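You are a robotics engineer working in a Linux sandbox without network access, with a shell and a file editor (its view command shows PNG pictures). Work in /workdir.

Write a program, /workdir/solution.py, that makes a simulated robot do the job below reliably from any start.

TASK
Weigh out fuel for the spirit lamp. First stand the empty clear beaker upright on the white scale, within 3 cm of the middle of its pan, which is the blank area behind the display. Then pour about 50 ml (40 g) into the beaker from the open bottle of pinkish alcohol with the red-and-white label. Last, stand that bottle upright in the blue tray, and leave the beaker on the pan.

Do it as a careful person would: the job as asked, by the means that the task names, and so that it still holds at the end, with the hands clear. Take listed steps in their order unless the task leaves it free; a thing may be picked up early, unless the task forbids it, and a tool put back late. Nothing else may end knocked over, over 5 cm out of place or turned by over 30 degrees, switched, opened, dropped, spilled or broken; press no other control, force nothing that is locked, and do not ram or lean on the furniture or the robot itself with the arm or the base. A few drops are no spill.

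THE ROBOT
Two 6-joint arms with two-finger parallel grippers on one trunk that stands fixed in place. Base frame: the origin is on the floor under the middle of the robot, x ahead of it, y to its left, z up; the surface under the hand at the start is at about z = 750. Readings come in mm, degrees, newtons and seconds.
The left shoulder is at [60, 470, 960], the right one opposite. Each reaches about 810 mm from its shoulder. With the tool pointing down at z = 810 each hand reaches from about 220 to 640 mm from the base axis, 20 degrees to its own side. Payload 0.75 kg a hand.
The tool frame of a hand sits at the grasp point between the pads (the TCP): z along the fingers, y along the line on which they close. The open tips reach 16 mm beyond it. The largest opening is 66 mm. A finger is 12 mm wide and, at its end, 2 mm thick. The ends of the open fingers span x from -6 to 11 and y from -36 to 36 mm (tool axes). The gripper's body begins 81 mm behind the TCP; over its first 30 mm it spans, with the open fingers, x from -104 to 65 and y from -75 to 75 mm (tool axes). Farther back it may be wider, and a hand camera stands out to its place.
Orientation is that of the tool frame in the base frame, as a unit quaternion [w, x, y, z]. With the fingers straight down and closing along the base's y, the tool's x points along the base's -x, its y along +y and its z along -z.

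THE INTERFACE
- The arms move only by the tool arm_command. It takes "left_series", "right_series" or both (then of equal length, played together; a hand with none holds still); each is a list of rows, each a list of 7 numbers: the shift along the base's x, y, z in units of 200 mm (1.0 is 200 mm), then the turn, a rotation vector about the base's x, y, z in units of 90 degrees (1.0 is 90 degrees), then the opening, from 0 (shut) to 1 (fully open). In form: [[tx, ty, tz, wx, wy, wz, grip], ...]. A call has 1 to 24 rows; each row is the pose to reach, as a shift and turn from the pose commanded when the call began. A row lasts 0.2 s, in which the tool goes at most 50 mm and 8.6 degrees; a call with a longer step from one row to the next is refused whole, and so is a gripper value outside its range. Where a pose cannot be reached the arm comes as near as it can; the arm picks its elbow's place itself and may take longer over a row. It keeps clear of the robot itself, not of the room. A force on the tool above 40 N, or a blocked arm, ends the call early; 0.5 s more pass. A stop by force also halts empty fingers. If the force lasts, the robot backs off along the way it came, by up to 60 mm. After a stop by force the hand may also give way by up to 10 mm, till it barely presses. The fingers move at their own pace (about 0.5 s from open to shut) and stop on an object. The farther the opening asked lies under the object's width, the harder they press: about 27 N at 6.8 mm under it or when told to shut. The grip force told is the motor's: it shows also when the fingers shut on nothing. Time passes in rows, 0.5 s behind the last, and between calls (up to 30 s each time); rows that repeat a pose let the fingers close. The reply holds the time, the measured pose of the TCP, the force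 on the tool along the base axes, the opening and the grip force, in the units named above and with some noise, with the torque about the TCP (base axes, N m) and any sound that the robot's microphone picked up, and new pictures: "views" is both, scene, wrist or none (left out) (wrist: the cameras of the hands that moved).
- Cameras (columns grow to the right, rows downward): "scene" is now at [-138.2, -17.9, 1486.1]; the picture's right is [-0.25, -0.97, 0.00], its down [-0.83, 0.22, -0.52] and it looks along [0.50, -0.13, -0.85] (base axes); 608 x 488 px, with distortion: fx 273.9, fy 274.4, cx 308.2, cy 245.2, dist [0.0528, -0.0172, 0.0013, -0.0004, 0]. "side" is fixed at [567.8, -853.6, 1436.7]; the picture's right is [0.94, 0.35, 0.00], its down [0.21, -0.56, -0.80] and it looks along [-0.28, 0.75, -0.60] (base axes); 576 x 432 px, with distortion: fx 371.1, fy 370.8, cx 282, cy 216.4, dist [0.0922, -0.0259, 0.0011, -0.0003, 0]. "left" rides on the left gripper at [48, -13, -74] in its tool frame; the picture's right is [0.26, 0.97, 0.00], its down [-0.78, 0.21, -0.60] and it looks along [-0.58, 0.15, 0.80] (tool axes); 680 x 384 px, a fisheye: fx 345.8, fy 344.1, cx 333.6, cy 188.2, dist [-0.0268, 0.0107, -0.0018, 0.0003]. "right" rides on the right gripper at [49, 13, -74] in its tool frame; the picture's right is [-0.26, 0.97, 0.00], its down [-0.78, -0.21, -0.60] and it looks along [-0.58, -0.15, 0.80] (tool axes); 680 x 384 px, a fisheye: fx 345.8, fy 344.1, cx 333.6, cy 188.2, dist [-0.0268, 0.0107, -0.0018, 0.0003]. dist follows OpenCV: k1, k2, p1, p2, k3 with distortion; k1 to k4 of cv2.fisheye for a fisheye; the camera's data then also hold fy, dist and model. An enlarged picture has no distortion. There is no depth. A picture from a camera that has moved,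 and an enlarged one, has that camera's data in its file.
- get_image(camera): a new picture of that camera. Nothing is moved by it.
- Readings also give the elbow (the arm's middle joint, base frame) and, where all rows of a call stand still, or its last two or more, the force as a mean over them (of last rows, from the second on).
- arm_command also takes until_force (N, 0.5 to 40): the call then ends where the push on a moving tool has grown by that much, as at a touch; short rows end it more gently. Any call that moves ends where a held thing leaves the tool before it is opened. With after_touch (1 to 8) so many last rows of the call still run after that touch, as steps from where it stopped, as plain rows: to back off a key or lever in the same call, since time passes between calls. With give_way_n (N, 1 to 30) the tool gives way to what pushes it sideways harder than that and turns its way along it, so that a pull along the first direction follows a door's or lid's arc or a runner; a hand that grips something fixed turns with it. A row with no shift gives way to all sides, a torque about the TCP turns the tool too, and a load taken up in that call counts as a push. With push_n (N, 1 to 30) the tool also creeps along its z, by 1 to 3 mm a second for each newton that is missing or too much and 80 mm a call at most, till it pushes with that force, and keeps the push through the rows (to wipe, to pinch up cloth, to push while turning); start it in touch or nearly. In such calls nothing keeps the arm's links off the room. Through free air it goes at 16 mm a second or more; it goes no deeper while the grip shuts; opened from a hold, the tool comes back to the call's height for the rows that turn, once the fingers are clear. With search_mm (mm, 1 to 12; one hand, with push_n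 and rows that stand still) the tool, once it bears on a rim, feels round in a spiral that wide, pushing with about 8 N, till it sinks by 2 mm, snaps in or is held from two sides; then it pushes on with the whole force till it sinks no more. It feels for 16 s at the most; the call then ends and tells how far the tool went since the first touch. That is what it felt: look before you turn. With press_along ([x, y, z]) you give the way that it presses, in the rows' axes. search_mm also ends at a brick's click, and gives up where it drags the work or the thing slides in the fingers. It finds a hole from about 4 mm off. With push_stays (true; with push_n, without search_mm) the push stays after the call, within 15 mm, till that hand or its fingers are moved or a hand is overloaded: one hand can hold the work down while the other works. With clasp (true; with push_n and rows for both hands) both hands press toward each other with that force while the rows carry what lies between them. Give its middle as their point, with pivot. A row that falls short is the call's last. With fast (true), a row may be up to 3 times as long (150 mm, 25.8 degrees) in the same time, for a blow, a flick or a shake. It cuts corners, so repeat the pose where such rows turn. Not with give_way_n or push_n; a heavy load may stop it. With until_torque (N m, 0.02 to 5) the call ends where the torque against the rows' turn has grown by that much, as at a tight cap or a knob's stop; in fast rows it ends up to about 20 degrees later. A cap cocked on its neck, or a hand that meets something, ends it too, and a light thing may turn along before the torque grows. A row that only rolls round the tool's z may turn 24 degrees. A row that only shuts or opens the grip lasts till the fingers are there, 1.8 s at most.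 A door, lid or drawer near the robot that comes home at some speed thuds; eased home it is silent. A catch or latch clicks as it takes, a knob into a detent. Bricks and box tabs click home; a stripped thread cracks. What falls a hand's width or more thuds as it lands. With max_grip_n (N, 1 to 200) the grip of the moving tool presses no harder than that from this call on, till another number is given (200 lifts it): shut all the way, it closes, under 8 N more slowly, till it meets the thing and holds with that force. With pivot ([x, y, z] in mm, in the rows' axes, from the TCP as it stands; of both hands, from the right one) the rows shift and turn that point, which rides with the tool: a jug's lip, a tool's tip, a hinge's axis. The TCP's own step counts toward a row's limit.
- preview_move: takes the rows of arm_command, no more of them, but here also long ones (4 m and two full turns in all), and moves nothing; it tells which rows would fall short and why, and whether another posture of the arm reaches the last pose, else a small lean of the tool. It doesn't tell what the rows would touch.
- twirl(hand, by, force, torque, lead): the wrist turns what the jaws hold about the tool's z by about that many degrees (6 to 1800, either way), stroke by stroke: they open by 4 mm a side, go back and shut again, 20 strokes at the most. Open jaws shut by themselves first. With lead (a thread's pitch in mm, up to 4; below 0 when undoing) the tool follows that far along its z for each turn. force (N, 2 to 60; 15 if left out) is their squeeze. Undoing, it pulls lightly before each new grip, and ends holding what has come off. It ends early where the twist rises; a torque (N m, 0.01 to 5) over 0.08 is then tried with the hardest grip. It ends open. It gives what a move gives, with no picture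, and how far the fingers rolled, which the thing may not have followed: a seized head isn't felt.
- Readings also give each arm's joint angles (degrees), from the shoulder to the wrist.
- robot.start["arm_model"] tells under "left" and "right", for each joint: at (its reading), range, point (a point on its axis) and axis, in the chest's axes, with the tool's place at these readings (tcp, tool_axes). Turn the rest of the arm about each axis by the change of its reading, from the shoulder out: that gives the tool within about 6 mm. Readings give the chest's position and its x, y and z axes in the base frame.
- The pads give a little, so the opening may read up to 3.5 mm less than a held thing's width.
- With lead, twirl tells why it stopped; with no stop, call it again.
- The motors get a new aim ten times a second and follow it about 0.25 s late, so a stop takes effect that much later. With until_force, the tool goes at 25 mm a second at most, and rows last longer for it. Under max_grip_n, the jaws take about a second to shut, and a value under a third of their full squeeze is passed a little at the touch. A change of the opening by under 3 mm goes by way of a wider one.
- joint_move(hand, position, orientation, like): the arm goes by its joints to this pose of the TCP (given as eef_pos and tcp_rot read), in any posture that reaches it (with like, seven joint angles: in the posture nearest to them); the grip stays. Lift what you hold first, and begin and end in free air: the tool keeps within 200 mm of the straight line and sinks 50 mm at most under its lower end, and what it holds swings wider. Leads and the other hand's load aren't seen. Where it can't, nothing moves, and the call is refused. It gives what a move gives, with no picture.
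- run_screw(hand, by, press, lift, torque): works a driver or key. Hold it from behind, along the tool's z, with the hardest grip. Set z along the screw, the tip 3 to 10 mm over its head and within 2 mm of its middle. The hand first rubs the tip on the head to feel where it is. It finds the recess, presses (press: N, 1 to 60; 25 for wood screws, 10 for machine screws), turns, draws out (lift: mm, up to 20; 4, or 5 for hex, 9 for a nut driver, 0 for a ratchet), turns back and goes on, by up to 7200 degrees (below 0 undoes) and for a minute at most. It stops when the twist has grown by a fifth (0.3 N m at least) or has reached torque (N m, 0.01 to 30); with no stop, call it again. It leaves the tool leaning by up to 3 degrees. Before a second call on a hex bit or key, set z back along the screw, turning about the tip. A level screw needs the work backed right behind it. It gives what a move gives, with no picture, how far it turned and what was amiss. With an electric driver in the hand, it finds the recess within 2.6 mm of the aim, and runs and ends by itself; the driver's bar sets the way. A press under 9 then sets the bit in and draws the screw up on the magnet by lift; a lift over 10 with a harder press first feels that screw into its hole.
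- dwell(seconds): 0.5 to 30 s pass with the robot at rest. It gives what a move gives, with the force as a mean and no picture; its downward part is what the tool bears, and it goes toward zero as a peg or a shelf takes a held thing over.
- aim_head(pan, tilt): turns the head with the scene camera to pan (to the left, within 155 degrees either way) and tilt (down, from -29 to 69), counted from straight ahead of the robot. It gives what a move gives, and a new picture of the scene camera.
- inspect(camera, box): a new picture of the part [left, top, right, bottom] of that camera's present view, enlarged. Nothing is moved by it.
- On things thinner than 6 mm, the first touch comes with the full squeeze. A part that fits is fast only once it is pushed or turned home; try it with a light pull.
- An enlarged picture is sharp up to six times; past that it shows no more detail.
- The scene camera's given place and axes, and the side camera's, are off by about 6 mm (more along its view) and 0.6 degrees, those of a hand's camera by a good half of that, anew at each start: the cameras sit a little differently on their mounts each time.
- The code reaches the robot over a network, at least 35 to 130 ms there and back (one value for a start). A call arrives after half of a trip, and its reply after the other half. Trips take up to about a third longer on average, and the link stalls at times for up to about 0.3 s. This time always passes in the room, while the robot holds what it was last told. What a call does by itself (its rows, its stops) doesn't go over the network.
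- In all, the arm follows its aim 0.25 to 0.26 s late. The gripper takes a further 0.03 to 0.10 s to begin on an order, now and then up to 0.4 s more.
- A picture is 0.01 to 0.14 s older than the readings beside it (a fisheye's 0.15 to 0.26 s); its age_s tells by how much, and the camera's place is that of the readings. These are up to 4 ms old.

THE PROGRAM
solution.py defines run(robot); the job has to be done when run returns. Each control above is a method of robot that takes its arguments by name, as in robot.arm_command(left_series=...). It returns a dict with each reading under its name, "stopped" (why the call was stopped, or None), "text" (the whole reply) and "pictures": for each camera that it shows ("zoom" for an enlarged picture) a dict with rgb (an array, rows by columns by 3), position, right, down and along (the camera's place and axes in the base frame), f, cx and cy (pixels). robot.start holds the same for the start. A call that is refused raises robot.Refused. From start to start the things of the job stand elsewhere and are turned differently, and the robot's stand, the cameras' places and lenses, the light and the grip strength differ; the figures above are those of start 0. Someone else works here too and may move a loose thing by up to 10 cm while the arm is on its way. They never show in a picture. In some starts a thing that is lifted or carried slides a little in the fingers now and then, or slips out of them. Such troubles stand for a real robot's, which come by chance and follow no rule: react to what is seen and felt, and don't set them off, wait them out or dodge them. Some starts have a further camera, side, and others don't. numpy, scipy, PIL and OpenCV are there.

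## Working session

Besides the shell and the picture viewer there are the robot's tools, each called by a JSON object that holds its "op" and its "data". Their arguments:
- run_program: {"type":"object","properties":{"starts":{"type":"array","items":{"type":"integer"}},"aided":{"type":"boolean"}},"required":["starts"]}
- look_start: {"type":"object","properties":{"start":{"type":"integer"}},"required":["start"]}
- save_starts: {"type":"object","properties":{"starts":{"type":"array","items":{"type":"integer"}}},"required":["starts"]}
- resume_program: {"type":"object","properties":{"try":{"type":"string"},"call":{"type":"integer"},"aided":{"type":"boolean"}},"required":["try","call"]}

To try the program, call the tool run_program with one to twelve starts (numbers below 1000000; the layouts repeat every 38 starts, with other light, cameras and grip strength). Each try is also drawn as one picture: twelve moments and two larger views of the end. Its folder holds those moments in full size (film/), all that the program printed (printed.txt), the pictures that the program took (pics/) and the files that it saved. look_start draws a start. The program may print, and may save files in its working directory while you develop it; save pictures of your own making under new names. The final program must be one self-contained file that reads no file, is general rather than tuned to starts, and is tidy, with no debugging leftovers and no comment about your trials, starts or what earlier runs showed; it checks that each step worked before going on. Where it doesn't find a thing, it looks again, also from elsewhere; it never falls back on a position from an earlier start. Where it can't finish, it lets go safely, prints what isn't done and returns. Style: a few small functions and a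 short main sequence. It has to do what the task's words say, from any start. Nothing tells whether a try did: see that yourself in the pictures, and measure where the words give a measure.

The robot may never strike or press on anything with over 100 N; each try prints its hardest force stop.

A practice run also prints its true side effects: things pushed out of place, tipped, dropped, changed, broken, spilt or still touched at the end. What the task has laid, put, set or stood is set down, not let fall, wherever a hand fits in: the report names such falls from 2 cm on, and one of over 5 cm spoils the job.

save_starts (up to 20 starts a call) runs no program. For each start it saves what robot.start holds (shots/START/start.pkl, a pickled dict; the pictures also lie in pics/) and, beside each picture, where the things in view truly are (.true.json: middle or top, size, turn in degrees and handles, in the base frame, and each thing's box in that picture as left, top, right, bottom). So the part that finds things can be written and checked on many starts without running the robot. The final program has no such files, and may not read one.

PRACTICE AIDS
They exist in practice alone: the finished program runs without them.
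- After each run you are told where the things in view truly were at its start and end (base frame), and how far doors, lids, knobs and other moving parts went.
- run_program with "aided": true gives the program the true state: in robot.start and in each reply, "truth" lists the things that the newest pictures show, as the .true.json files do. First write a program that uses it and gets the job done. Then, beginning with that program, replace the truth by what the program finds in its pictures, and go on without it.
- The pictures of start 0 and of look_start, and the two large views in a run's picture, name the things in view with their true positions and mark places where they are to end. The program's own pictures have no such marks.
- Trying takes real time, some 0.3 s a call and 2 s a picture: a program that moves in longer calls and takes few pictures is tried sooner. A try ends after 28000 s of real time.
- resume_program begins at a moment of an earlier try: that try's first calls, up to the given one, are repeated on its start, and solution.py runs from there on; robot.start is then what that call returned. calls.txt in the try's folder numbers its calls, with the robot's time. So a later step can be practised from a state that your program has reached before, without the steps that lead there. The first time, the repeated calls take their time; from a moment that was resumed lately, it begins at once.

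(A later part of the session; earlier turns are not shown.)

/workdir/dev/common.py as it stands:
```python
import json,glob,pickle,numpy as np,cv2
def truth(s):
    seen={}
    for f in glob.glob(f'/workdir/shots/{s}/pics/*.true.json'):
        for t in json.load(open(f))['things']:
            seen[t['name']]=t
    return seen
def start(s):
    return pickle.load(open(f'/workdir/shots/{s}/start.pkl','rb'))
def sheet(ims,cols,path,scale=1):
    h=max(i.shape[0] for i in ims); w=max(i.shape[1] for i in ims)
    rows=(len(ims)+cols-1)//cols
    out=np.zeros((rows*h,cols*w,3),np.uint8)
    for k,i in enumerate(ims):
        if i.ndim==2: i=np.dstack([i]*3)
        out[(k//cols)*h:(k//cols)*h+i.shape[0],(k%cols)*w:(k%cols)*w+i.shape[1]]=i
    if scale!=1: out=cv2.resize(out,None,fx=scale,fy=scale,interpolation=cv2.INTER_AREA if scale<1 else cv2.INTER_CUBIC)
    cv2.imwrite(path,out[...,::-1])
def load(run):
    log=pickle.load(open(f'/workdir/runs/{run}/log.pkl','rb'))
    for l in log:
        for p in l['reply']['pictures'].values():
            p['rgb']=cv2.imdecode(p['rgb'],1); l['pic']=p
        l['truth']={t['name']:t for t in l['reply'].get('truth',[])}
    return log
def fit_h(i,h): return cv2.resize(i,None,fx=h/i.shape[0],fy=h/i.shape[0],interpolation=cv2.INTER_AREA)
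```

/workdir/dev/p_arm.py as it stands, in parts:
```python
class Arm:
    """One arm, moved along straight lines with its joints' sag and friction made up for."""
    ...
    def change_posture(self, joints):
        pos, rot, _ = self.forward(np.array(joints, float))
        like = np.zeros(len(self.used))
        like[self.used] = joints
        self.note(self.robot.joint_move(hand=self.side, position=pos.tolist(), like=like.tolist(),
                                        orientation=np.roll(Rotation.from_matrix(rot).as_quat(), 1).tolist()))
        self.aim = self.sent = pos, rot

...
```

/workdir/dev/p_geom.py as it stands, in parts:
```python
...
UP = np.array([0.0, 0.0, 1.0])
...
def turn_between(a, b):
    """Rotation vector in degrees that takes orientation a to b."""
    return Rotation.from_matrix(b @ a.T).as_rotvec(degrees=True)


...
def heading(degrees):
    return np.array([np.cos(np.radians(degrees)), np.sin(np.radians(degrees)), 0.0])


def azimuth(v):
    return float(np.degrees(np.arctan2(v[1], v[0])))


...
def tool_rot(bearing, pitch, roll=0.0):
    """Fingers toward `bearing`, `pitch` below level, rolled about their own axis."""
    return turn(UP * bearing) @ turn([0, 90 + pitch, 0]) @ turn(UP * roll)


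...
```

```bash
cd /workdir/dev && python3 -c "
from common import *
S=[1,4,5,6,7,9,10,11,12,15]
logs={s:load('008_start%d'%s) for s in S}
def pics(tag): return [[l['pic']['rgb'] for l in logs[s] if 'pic' in l and l['tag']==tag][0] for s in S]
sheet([fit_h(i,216) for t in ('bk_look','bt_look','bt_near') for i in pics(t)],5,'/workdir/pics/b.png',1)
sheet([fit_h(i,300) for t in ('tile220','tile-340') for i in pics(t)],5,'/workdir/pics/c.png',1)
"; grep -v "inspect\|get_image" ../runs/008_start4/trace.txt | cut -c1-230 | tail -14
```

```text
#4 9.1 aim_head [] {'pan': -6, 'tilt': 50} 
#12 14.0 arm_command [follow/send] left [291.2, 209.1, 1000.1] gap 66.0 F [-7.4, 8.8, -2.6] q [45.7, -6.7, 0.0, 109.8, 5.1, 67.8, -30.1] TRUE [311.0, 178.0, 798.0] tilt 0 foot 750.0 
#13 15.4 arm_command [move/follow] left [291.5, 212.3, 902.8] gap 66.0 F [0.5, -2.0, 7.1] q [45.3, 0.6, 0.0, 121.6, 6.4, 49.5, -33.2] TRUE [311.0, 178.0, 798.0] tilt 0 foot 750.0 
#16 17.3 arm_command [follow/send] left [293.8, 210.4, 998.3] gap 66.0 F [1.2, 0.3, -9.5] q [45.3, -6.3, 0.0, 109.7, 5.0, 67.7, -30.5] TRUE [311.0, 178.0, 798.0] tilt 0 foot 750.0 
#17 19.0 joint_move [] left [328.6, 468.4, 1103.9] gap 66.0 F [1.5, -0.4, -8.9] q [0.2, -18.6, 0.0, 100.9, 0.1, 94.6, -0.1] TRUE [311.0, 178.0, 798.0] tilt 0 foot 750.0 
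#18 23.3 arm_command [follow/send] right [226.3, -295.9, 991.5] gap 66.0 F [-7.0, 1.0, 3.3] q [-9.4, -15.2, 0.0, 164.0, -92.3, -85.6, 30.4] TRUE [240.0, -212.0, 829.0] tilt 0 foot 750.0 
#19 25.2 arm_command [move/follow] right [230.7, -295.1, 844.4] gap 66.0 F [-4.9, -1.5, 9.9] q [-2.0, 18.8, 0.0, 163.9, -80.8, -66.6, -2.9] TRUE [240.0, -212.0, 829.0] tilt 0 foot 750.0 
#20 26.1 arm_command [follow/send] right [231.1, -294.5, 843.4] gap 66.0 F [-0.2, -1.4, 8.9] q [-1.8, 19.2, 0.0, 163.9, -80.3, -66.6, -3.5] TRUE [240.0, -212.0, 829.0] tilt 0 foot 750.0 
#21 26.9 arm_command [follow/send] right [231.1, -294.4, 843.3] gap 66.0 F [-0.6, -2.4, 9.4] q [-1.8, 19.2, 0.0, 163.9, -80.3, -66.6, -3.5] TRUE [240.0, -212.0, 829.0] tilt 0 foot 750.0 
#22 27.8 arm_command [follow/send] right [231.1, -294.4, 843.2] gap 66.0 F [-0.9, -2.4, 8.8] q [-1.8, 19.3, 0.0, 163.8, -80.3, -66.6, -3.5] TRUE [240.0, -212.0, 829.0] tilt 0 foot 750.0 
#23 28.6 arm_command [follow/send] right [231.1, -294.4, 843.2] gap 66.0 F [-0.5, -2.4, 8.5] q [-1.8, 19.3, 0.0, 163.8, -80.3, -66.6, -3.5] TRUE [240.0, -212.0, 829.0] tilt 0 foot 750.0 
#26 29.8 arm_command [move/follow] right [231.1, -294.4, 843.1] gap 66.0 F [-0.3, -2.0, 8.2] q [-1.8, 19.3, 0.0, 163.8, -80.3, -66.6, -3.5] TRUE [240.0, -212.0, 829.0] tilt 0 foot 750.0 
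#27 30.7 arm_command [follow/send] right [231.2, -294.4, 843.1] gap 66.0 F [-0.8, -1.4, 7.3] q [-1.8, 19.3, 0.0, 163.8, -80.3, -66.6, -3.5] TRUE [240.0, -212.0, 829.0] tilt 0 foot 750.0 
#28 31.6 arm_command [follow/send] right [231.2, -294.3, 843.1] gap 66.0 F [-0.1, -1.1, 8.0] q [-1.8, 19.3, 0.0, 163.8, -80.3, -66.6, -3.5] TRUE [240.0, -212.0, 829.0] tilt 0 foot 750.0 
```

View /workdir/pics/b.png

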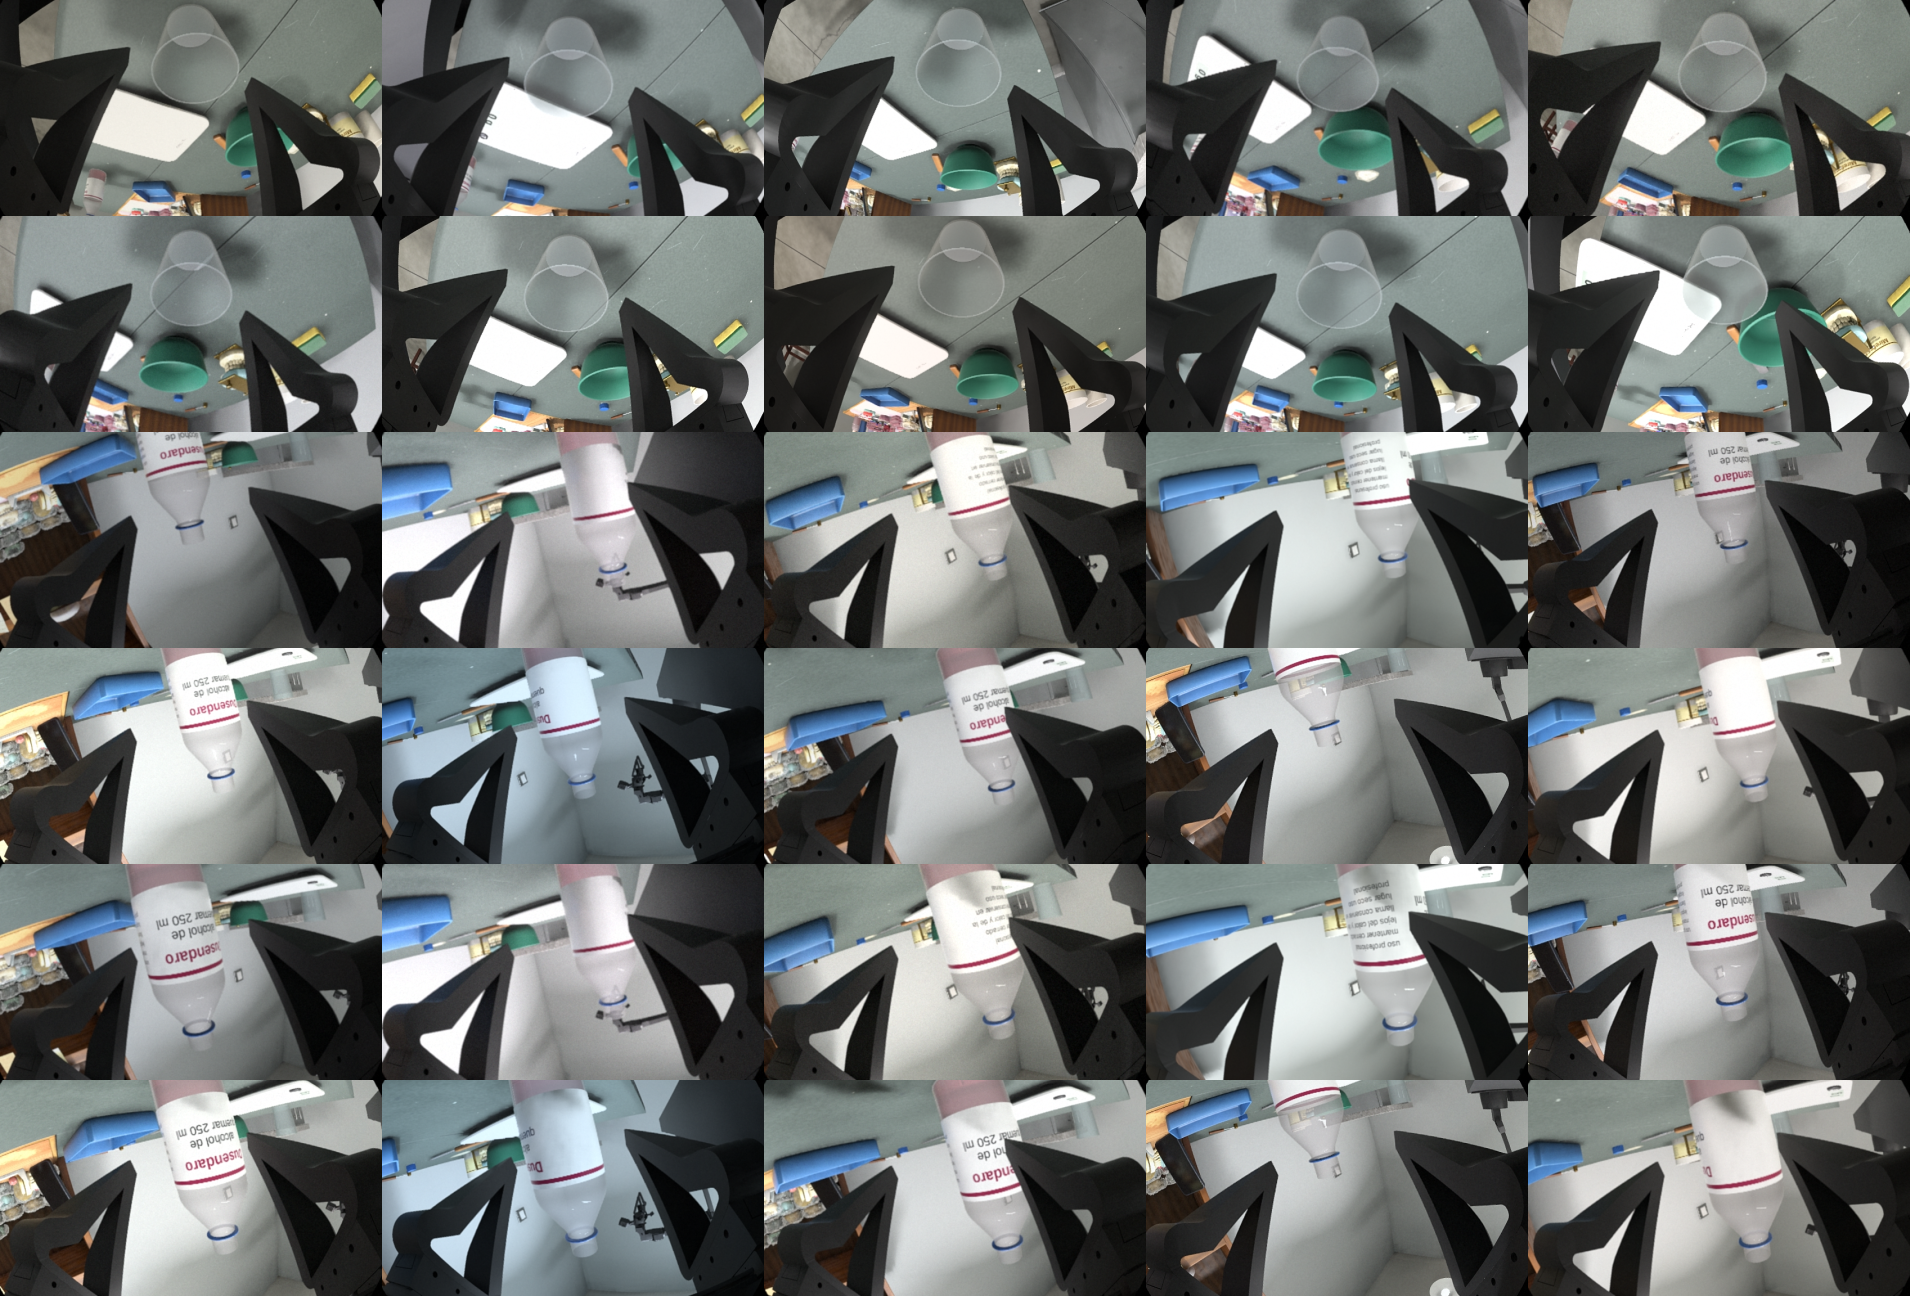

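View /workdir/pics/c.png

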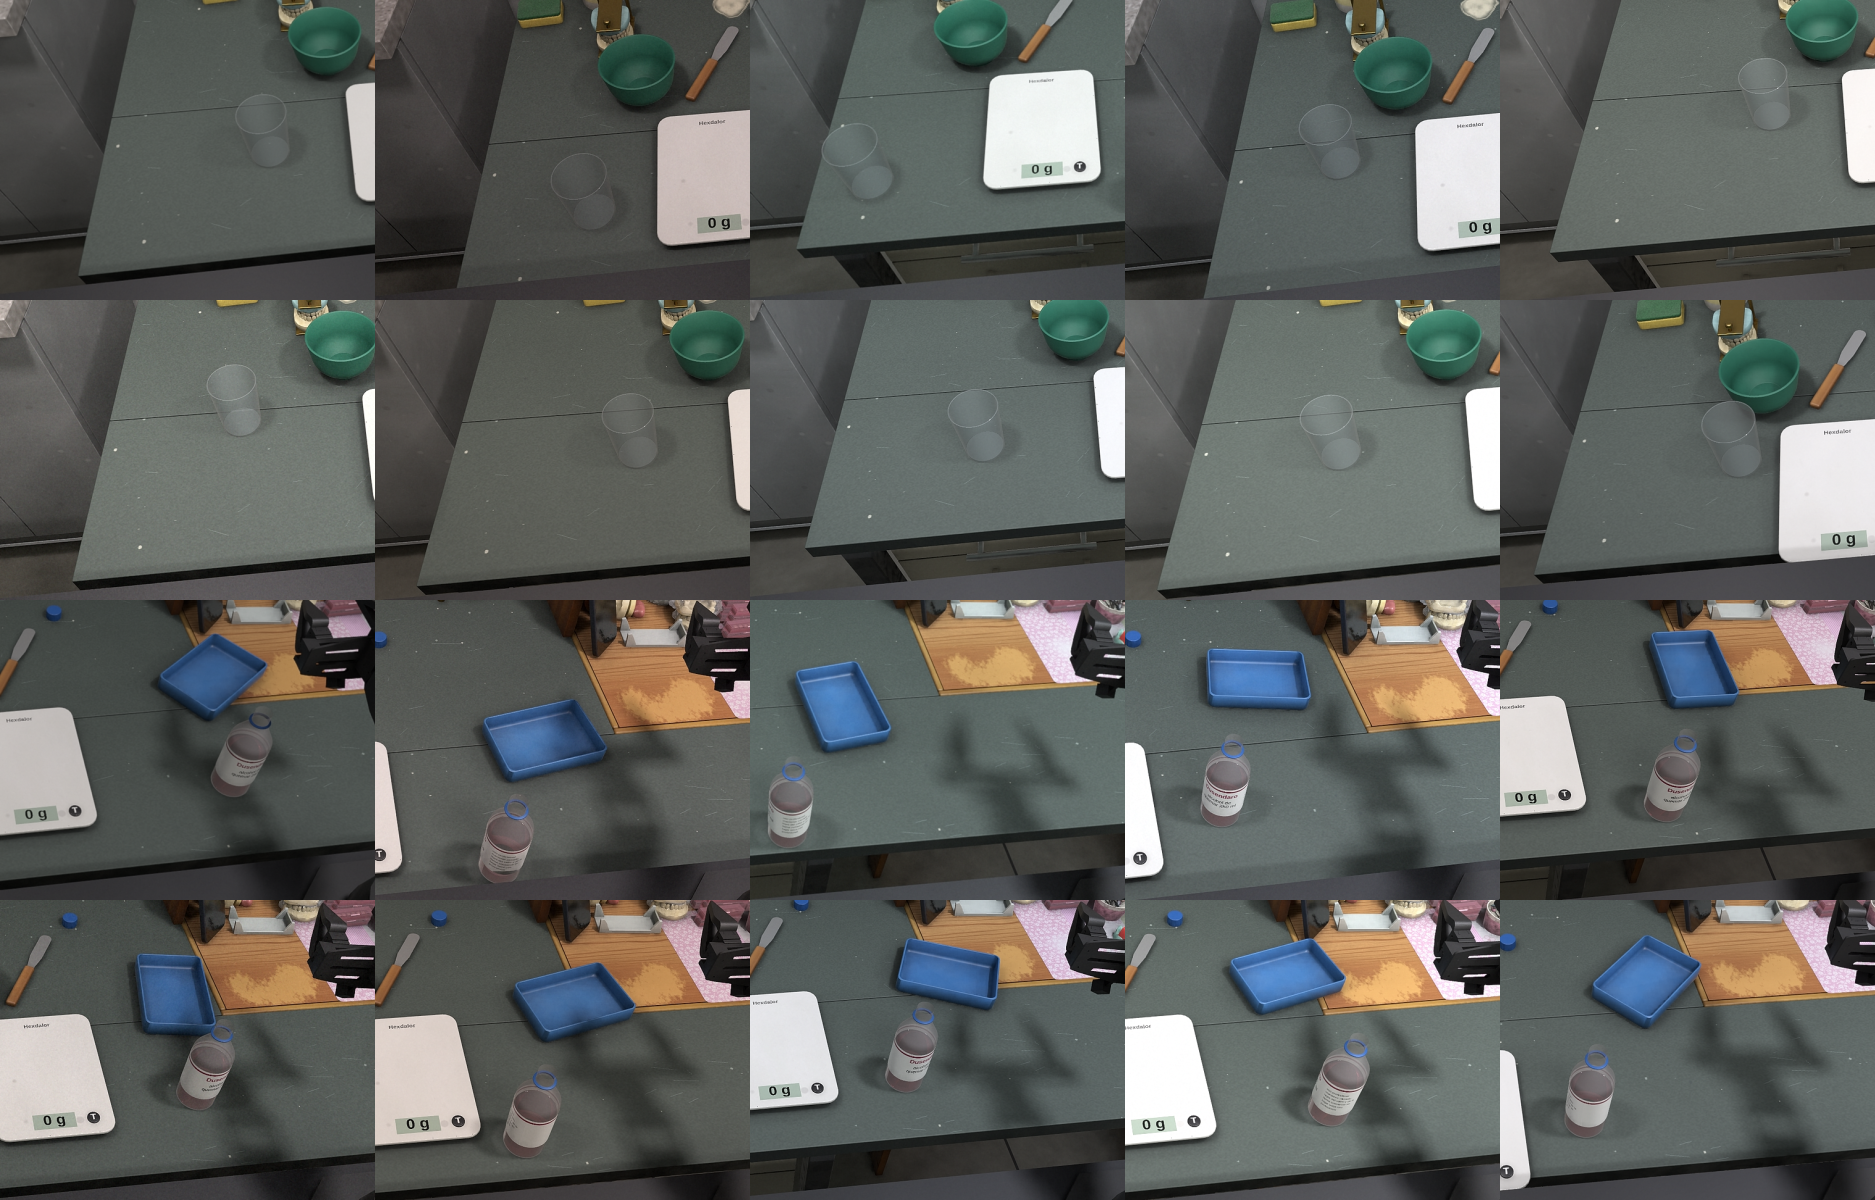

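```bash
cd /workdir/dev && for s in 1 12 9 10; do echo $s; grep  "arm_command.*right" ../runs/008_start$s/trace.txt | cut -c1-170 | sed 's/TRUE.*//' ; done; python3 -c "
from common import *
l=load('008_start4'); print(l[18]['reply']['text']); l=load('008_start12'); print(l[19]['reply']['text'][:300])"
```

```text
1
#18 20.3 arm_command [follow/send] right [282.4, -466.0, 991.7] gap 66.1 F [-0.2, 8.8, 3.1] q [-60.7, -14.4, 0.0, 163.2, -100.8, -90.7, 29.9] 
#19 22.0 arm_command [move/follow] right [281.4, -468.0, 874.2] gap 66.1 F [-1.2, -0.1, 9.6] q [-56.9, 11.6, 0.0, 164.5, -97.4, -70.4, 4.7] 
#20 22.8 arm_command [follow/send] right [281.4, -468.0, 874.0] gap 66.1 F [-0.6, -0.5, 9.3] q [-56.9, 11.7, 0.0, 164.5, -97.4, -70.4, 4.6] 
#21 23.6 arm_command [follow/send] right [281.4, -467.9, 873.9] gap 66.1 F [-0.4, -0.1, 10.1] q [-56.9, 11.7, 0.0, 164.5, -97.4, -70.4, 4.6] 
#22 24.5 arm_command [follow/send] right [281.4, -467.9, 873.9] gap 66.1 F [0.3, 0.3, 9.5] q [-56.9, 11.7, 0.0, 164.5, -97.4, -70.4, 4.6] 
#25 26.2 arm_command [move/follow] right [303.5, -434.0, 823.2] gap 66.1 F [-5.3, 1.3, 9.7] q [-36.6, 24.7, 0.0, 164.4, -72.5, -66.2, -9.9] 
#26 27.1 arm_command [follow/send] right [308.4, -437.3, 829.9] gap 66.1 F [-1.8, 3.6, 7.2] q [-37.9, 24.8, 0.0, 163.5, -74.2, -68.2, -7.5] 
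#27 27.9 arm_command [follow/send] right [308.5, -442.7, 824.3] gap 66.1 F [-3.2, 4.0, 9.2] q [-38.5, 25.2, 0.0, 163.4, -73.3, -66.9, -9.4] 
12
#18 19.7 arm_command [follow/send] right [272.4, -414.9, 990.5] gap 66.0 F [-1.2, 6.4, 0.9] q [-48.2, -14.3, 0.0, 163.1, -102.3, -91.2, 29.9] 
#19 21.2 arm_command [move/follow] right [273.0, -415.6, 883.8] gap 66.0 F [-1.5, -2.0, 6.7] q [-44.1, 8.9, 0.0, 164.7, -99.3, -71.8, 6.2] 
#20 21.9 arm_command [follow/send] right [273.1, -415.2, 883.0] gap 66.0 F [-1.4, -2.3, 5.4] q [-43.9, 9.1, 0.0, 164.7, -99.1, -71.7, 6.1] 
#23 22.9 arm_command [move/follow] right [273.0, -415.1, 882.9] gap 66.0 F [-0.5, -1.9, 6.3] q [-43.9, 9.1, 0.0, 164.7, -99.1, -71.7, 6.1] 
9
#18 19.0 arm_command [follow/send] right [291.1, -417.4, 991.1] gap 65.9 F [-4.3, 9.4, 2.9] q [-44.3, -15.0, 0.0, 163.8, -94.2, -86.7, 30.4] 
#19 20.8 arm_command [move/follow] right [293.1, -419.1, 834.9] gap 65.9 F [-5.2, 1.0, 9.8] q [-36.5, 20.9, 0.0, 164.0, -81.5, -65.4, -5.6] 
#22 21.9 arm_command [move/follow] right [314.1, -391.6, 824.6] gap 65.9 F [-4.7, 0.3, 10.6] q [-22.7, 24.9, 0.0, 162.1, -67.5, -67.4, -7.2] 
10
#18 20.2 arm_command [follow/send] right [256.0, -324.4, 990.3] gap 65.9 F [-11.1, 2.8, 3.5] q [-18.0, -15.3, 0.0, 164.2, -90.7, -84.3, 30.5] 
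#19 22.1 arm_command [move/follow] right [258.3, -324.9, 834.5] gap 65.9 F [-6.9, 0.1, 7.0] q [-10.3, 21.5, 0.0, 164.0, -77.3, -66.2, -6.3] 
#22 23.1 arm_command [move/follow] right [269.3, -291.9, 826.5] gap 65.9 F [-4.7, -1.2, 11.2] q [3.5, 24.1, 0.0, 161.9, -63.5, -67.5, -6.5] 
clock: 25.2
left_eef_pos: [328.5, 469.4, 1106.1]
left_tcp_rot: [0.03, 0.001, 1.0, -0.001]
left_ft_force: [3.5, -1.5, -4.0]
left_moment: [-0.03, -0.31, -0.04]
left_finger_gap: 66.0
left_grip_force: 0.1
left_joint angles: [0.0, -18.8, 0.0, 100.7, 0.1, 94.8, -0.1]
left_elbow: [20.0, 470.0, 1263.1]
right_eef_pos: [230.7, -295.1, 844.4]
right_tcp_rot: [0.419, -0.537, 0.642, 0.352]
right_ft_force: [-4.9, -1.5, 9.9]
right_moment: [0.29, 0.02, 0.08]
right_finger_gap: 66.0
right_grip_force: 0.1
right_joint angles: [-2.0, 18.8, 0.0, 163.9, -80.8, -66.6, -2.9]
right_elbow: [212.9, -475.0, 1225.1]
right hand out of reach, approached as far as the arm can: row 6 (row 6: the arm would meet the robot's body; short by 10.0 mm and 1.0 degrees)
right joints allow a turn about the tool's z of: [10.0, 0.0]
chest position: [-0.1, 0.0, 960.1]
chest axes: [[1.0, 0.0, 0.0], [0.0, 1.0, 0.0], [0.0, 0.0, 1.0]]
head pan, tilt: [-6.1, 50.1]
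clock: 21.9
left_eef_pos: [330.0, 469.2, 1108.6]
left_tcp_rot: [0.035, 0.003, 0.999, 0.0]
left_ft_force: [9.2, -1.1, 2.8]
left_moment: [-0.09, -0.25, -0.03]
left_finger_gap: 66.0
left_grip_force: 0.0
left_joint angles: [0.1, -18.9, 0.0, 100.3, 0.0, 94.7, -0.2]
left_elbow: [19.1, 470.1, 1263.1]
right
```

View /workdir/runs/008_start4/film.png

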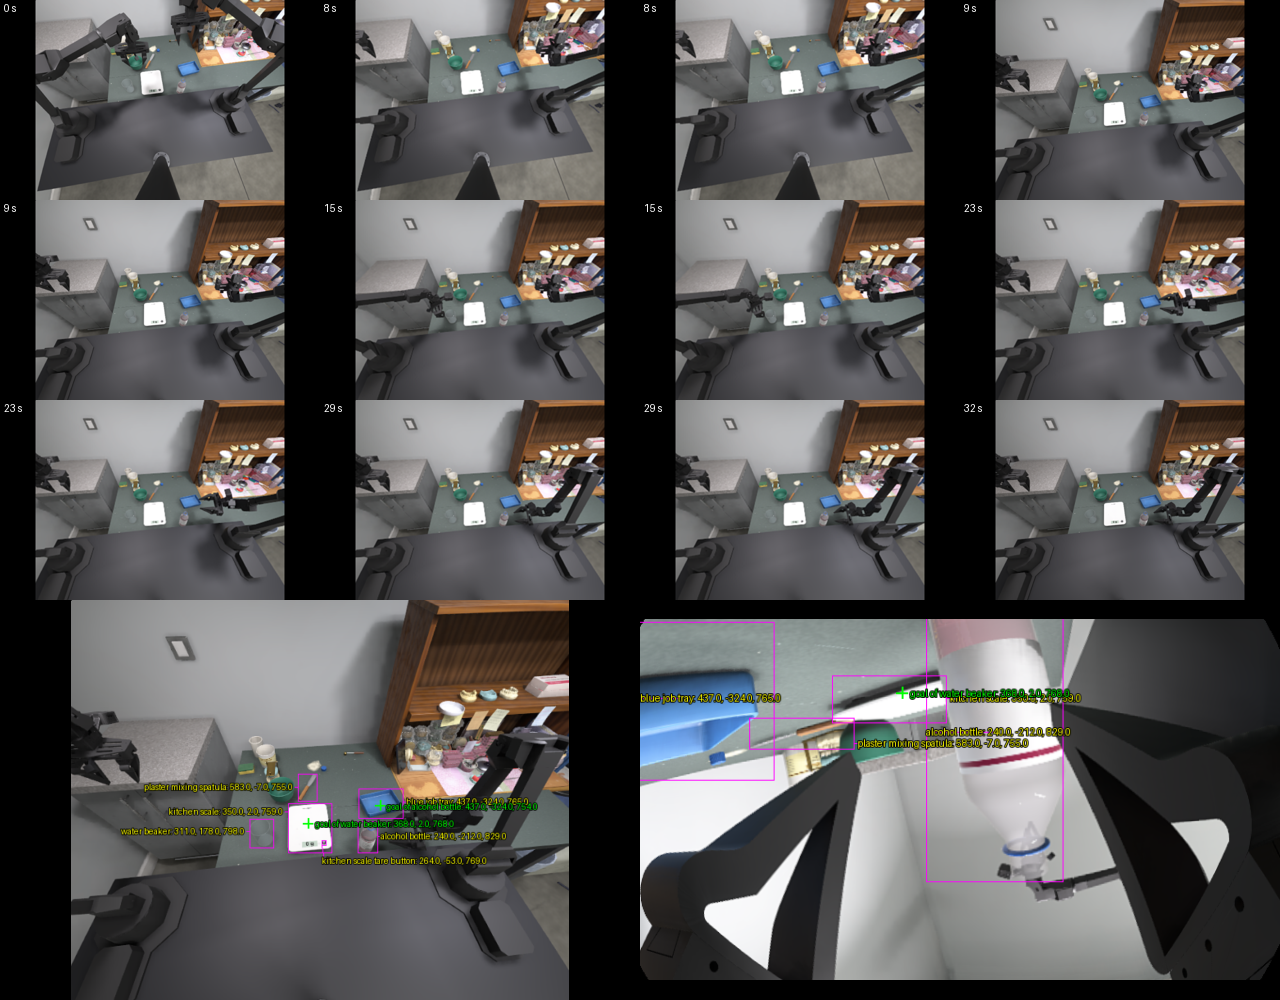

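```bash
cd /workdir/dev && cat > exp7.py <<'EOF'

def run(robot):
    L, R = Arm(robot, "left"), Arm(robot, "right")
    L.change_posture([0, -20, 100, 0, 95, 0])
    R.change_posture([-5, -20, 100, 0, 95, 0])
    R.change_posture([-5, -12, 158, 0, -56, 0])
    out = open("prev.txt", "w")
    first = True
    for bt in [(240,-212),(220,-120),(220,-330),(286,-245),(322,-346),(280,-400),(348,-409),(336,-442),(300,-500),(312,-108),(379,-294)]:
        g = np.array([*bt, 820.0])
        for pitch, back, high in ((25, 85, 15), (25, 60, 30), (35, 70, 30)):
            s = ""
            for off in range(0, 91, 10):
                az = azimuth(g - R.shoulder) + off
                u = heading(az); G = tool_rot(az, pitch)
                poses = [(g - back * u + UP * 170, tool_rot(az, pitch - 10)), (g - back * u + UP * high, G), (g - 35 * u - UP * 8, G), (g - UP * 8, G), (g + UP * 90, G)]
                rows = [np.r_[(p - R.sent[0]) / 200, turn_between(R.sent[1], r) / 90, 1].tolist() for p, r in poses]
                r = robot.preview_move(right_series=rows)
                if first: print(r, file=out); first = False
                print(bt, pitch, back, off, r["text"], file=out, flush=True)
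EOF
cat p_geom.py p_arm.py exp7.py > ../solution.py
```

```text
(no output)
```

{"op": "run_program", "data": {"starts": [4], "aided": true}}

```text
start 4: the program ran to its end; ended at 60 s after 333 calls; force stops 0; side effects: none; picture: runs/009_start4/film.png
truly, at the start (base frame, mm): water beaker middle [311.0, 178.0, 798.0], turned 9.0 degrees; kitchen scale pan top [368.0, 2.0, 768.0], turned -90.0 degrees; alcohol bottle middle [240.0, -212.0, 829.0], turned 137.0 degrees; finished tray top [437.0, -324.0, 754.0], turned -80.0 degrees; kitchen scale middle [350.0, 2.0, 759.0], turned -90.0 degrees; kitchen scale tare button middle [264.0, -53.0, 769.0], slid to -0.0 (shut 0.0, open 2.0); green mixing bowl middle [530.0, 112.0, 788.0], turned -90.0 degrees; plaster mixing spatula middle [583.0, -7.0, 755.0], turned -28.0 degrees; blue job tray middle [437.0, -324.0, 765.0], turned -80.0 degrees
truly, at the end (base frame, mm): water beaker middle [311.0, 178.0, 798.0], turned 9.0 degrees; kitchen scale pan top [368.0, 2.0, 768.0], turned -90.0 degrees; alcohol bottle middle [240.0, -212.0, 829.0], turned 137.0 degrees; finished tray top [437.0, -324.0, 754.0], turned -80.0 degrees; yellow note middle [642.0, -632.0, 1027.0], turned -90.0 degrees; white plastic dish middle [655.0, -614.0, 1067.0], turned -90.0 degrees; black phone middle [663.0, -480.0, 829.0], turned -46.0 degrees; blue job tray middle [437.0, -324.0, 765.0], turned -80.0 degrees; beige note middle [643.0, -747.0, 1012.0], turned -90.0 degrees; grey phone stand middle [658.0, -591.0, 766.0], turned -96.0 degrees; cream note middle [635.0, -828.0, 1012.0], turned -90.0 degrees; bagged cast middle [701.0, -675.0, 796.0], turned 60.0 degrees; yellow study cast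 middle [737.0, -730.0, 1074.0], turned -100.0 degrees; pair of casts in bite middle [746.0, -536.0, 780.0], turned -14.0 degrees; bagged cast middle [693.0, -684.0, 765.0], turned -70.0 degrees; pink wax wad middle [733.0, -591.0, 760.0], turned -105.0 degrees
truly, parts that move: kitchen scale tare button slides from 0 (shut) to 2 (open) mm: -0 at the start, -0 to -0 on the way, -0 at the end; tooth case lid turns from 0 (shut) to 150 (open) degrees: -0 at the start, -0 to -0 on the way, -0 at the end
```

```bash
cd /workdir/runs/009_start4 && head -c 3500 prev.txt; wc prev.txt
```

```text
{'stopped': None, 'text': "right hand would fall short: row 1, 2, 3, 4, 5 (row 1: the arm would meet the robot's body; short by 159.0 mm and 30.0 degrees; another posture of the arm reaches the last pose)", 'right hand would fall short': "row 1, 2, 3, 4, 5 (row 1: the arm would meet the robot's body; short by 159.0 mm and 30.0 degrees; another posture of the arm reaches the last pose)", 'truth': [{'name': 'water beaker', 'centre': [311.0, 178.0, 798.0], 'size': [72.0, 70.0, 95.0], 'yaw': 9.0, 'tilt': 0, 'foot_top_z': [750.0, 845.0]}, {'name': 'kitchen scale pan', 'top': [368.0, 2.0, 768.0], 'size': [146.0, 140.0], 'yaw': -90.0}, {'name': 'alcohol bottle', 'centre': [240.0, -212.0, 829.0], 'size': [56.0, 56.0, 158.0], 'yaw': 137.0, 'tilt': 0, 'foot_top_z': [750.0, 908.0]}, {'name': 'finished tray', 'top': [437.0, -324.0, 754.0], 'size': [154.0, 104.0], 'yaw': -80.0}, {'name': 'yellow note', 'centre': [642.0, -632.0, 1027.0], 'size': [84.0, 58.0, 5.0], 'yaw': -90.0, 'tilt': 90, 'foot_top_z': [998.0, 1057.0]}, {'name': 'black phone', 'centre': [663.0, -480.0, 829.0], 'size': [76.0, 164.0, 10.0], 'yaw': -46.0, 'tilt': 71, 'foot_top_z': [750.0, 908.0]}, {'name': 'blue job tray', 'centre':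 [437.0, -324.0, 765.0], 'size': [160.0, 110.0, 30.0], 'yaw': -80.0, 'tilt': 0, 'foot_top_z': [750.0, 780.0]}, {'name': 'beige note', 'centre': [643.0, -747.0, 1012.0], 'size': [56.0, 83.0, 4.0], 'yaw': -90.0, 'tilt': 90, 'foot_top_z': [971.0, 1053.0]}, {'name': 'grey phone stand', 'centre': [658.0, -591.0, 766.0], 'size': [115.0, 46.0, 32.0], 'yaw': -96.0, 'tilt': 0, 'foot_top_z': [750.0, 782.0]}, {'name': 'cream note', 'centre': [635.0, -828.0, 1012.0], 'size': [80.0, 93.0, 20.0], 'yaw': -90.0, 'tilt': 90, 'foot_top_z': [966.0, 1059.0]}, {'name': 'bagged cast', 'centre': [701.0, -675.0, 796.0], 'size': [84.0, 68.0, 32.0], 'yaw': 60.0, 'tilt': 1, 'foot_top_z': [779.0, 813.0]}, {'name': 'yellow study cast', 'centre': [737.0, -730.0, 1074.0], 'size': [63.0, 60.0, 30.0], 'yaw': -100.0, 'tilt': 0, 'foot_top_z': [1059.0, 1088.0]}, {'name': 'pair of casts in bite', 'centre': [746.0, -536.0, 780.0], 'size': [65.0, 82.0, 60.0], 'yaw': -14.0, 'tilt': 0, 'foot_top_z': [750.0, 810.0]}, {'name': 'bagged cast', 'centre': [693.0, -684.0, 765.0], 'size': [70.0, 64.0, 30.0], 'yaw': -70.0, 'tilt': 1, 'foot_top_z': [750.0, 781.0]}, {'name': 'pink wax wad', 'centre': [733.0, -591.0, 760.0], 'size': [26.0, 40.0, 20.0], 'yaw': -105.0, 'tilt': 0, 'foot_top_z': [750.0, 770.0]}, {'name': 'tooth case lid', 'centre': [650.0, -758.0, 780.0], 'handles': [[640.0, -759.0, 781.0]], 'moves': 'turns', 'axis': [-0.07, 1.0, 0.0], 'pivot': [660.0, -757.0, 779.0], 'now': -0.0, 'shut_open': [0.0, 150.0]}], 'pictures': {}}
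(240, -212) 25 85 0 right hand would fall short: row 1, 2, 3, 4, 5 (row 1: the arm would meet the robot's body; short by 159.0 mm and 30.0 degrees; another posture of the arm reaches the last pose)
(240, -212) 25 85 10 right hand would fall short: row 2, 3, 4, 5 (row 2: the arm would meet the robot's body; short by 144.0 mm and 10.0 degrees; another posture of the arm reaches the last pose)
(240, -212) 25 85 20 right hand would fall short: row 2, 3, 4 (row 2: the arm would meet the robot's body; short by 24.0 mm and 2.0 degrees; another posture of the arm reaches the last pose)
(240, -212) 25 85 30 right hand would fall short: row 2, 3, 4 (row 2: the arm would meet the robot's body; short by 6.0 mm and 0.0 degrees; another posture of the arm reaches the last pose)
(240, -212)   331  8751 42457 prev.txt
```

```bash
cd /workdir/runs/009_start4 && python3 -c "
import re,collections
d=collections.OrderedDict(); ex=set()
for l in open('prev.txt').read().split('\n')[1:-1]:
    m=re.match(r'(\(.*?\)) (\d+) (\d+) (\d+) (.*)',l)
    t=m[5]
    if 'fall short: row' in t:
        rows=re.search(r'row ([\d, ]+) \(',t)[1].replace(', ','')
        c='B' if 'body' in t else 'J' if 'joint' in t else '?'
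        if c=='?': ex.add(t[:150])
        s=c+rows
    else: s='ok'; ex.add(t[:150])
    d.setdefault((m[1],m[2],m[3]),[]).append(s)
for k,v in d.items(): print(*k,' '.join('%-7s'%x for x in v))
print(list(ex)[:6])
"
```

```text
(240, -212) 25 85 B12345  B2345   B234    B234    B34     ok      ok      ok      J1      J12    
(240, -212) 25 60 B234    B234    B234    B34     B4      ok      ok      ok      ok      J1     
(240, -212) 35 70 J234    B234    B34     B34     ok      ok      ok      ok      ok      ok     
(220, -120) 25 85 B234    B234    B234    B234    B4      ok      ok      ok      ok      J12    
(220, -120) 25 60 B234    B234    B34     B34     B4      ok      ok      ok      ok      J1     
(220, -120) 35 70 B234    B234    B34     B34     B4      ok      ok      ok      ok      ok     
(220, -330) 25 85 B12345  B12345  B12345  B12345  B2345   B2345   B345    J14     J1      J12    
(220, -330) 25 60 B12345  B12345  B12345  B12345  B2345   B2345   B345    ok      J1      J1     
(220, -330) 35 70 J12345  B12345  B12345  B12345  B2345   B2345   B345    B4      ok      J1     
(286, -245) 25 85 B1234   B2345   B234    ok      ok      ok      ok      ok      J1      J12    
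(286, -245) 25 60 B234    B234    B34     ok      ok      ok      ok      ok      ok      J1     
(286, -245) 35 70 ?1234   B34     ok      ok      ok      ok      ok      ok      ok      ok     
(322, -346) 25 85 B1234   B12345  B234    B23     ok      ok      ok      ok      J1      J12    
(322, -346) 25 60 ?1234   B2345   B34     ok      ok      ok      ok      ok      ok      J1     
(322, -346) 35 70 J234    B234    ok      ok      ok      ok      ok      ok      ok      ok     
(280, -400) 25 85 B12345  B12345  B12345  B1234   B2345   B2345   ok      J1      J1      J12    
(280, -400) 25 60 B12345  B12345  B12345  B12345  B2345   B234    ok      ok      J1      J1     
(280, -400) 35 70 ?12345  B12345  B12345  B234    B234    B234    ok      ok      ok      J1     
(348, -409) 25 85 B1234   B2345   B234    B2      ok      ok      ok      ok      J1      J12    
(348, -409) 25 60 J234    B2345   B34     ok      ok      ok      ok      ok      ok      J1     
(348, -409) 35 70 ?12345  B234    ok      ok      ok      ok      ok      ok      ok      ok     
(336, -442) 25 85 B1234   B12345  B2345   B23     B23     ok      ok      ok      J1      J12    
(336, -442) 25 60 B1234   B2345   B234    ok      ok      ok      ok      ok      ok      J1     
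(336, -442) 35 70 ?12345  B2345   B23     ok      ok      ok      ok      ok      ok      ok     
(300, -500) 25 85 B12345  B12345  B12345  B1234   B2345   B2345   B234    ok      J1      J12    
(300, -500) 25 60 J2345   B12345  B12345  B2345   B2345   B234    B34     ok      J1      J1     
(300, -500) 35 70 B2345   B2345   B234    B2345   B234    B234    ok      ok      ok      J1     
(312, -108) 25 85 ok      ok      ok      ok      ok      ok      ok      ok      ok      J12    
(312, -108) 25 60 ok      ok      ok      ok      ok      ok      ok      ok      ok      J1     
(312, -108) 35 70 ok      ok      ok      ok      ok      ok      ok      ok      ok      J1     
(379, -294) 25 85 B23     ok      ok      ok      ok      ok      ok      ok      ok      J12    
(379, -294) 25 60 ok      ok      ok      ok      ok      ok      ok      ok      ok      J1     
(379, -294) 35 70 ok      ok      ok      ok      ok      ok      ok      ok      ok      ok     
['every row is in reach', "right hand would fall short: row 1, 2, 3, 4, 5 (row 1: the arm can't take that pose from this posture; short by 32.0 mm and 5.0 degrees; another postu", "right hand would fall short: row 1, 2, 3, 4 (row 1: the arm can't take that pose from this posture; short by 7.0 mm and 1.0 degrees; another posture o", "right hand would fall short: row 1, 2, 3, 4, 5 (row 1: the arm can't take that pose from this posture; short by 30.0 mm and 5.0 degrees; another postu", "right hand would fall short: row 1, 2, 3, 4 (row 1: the arm can't take that pose from this posture; short by 25.0 mm and 5.0 degrees; another posture ", "right hand would fall short: row 1, 2, 3, 4, 5 (row 1: the arm can't take that pose from this posture; short by 41.0 mm and 7.0 degrees; another postu"]
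```

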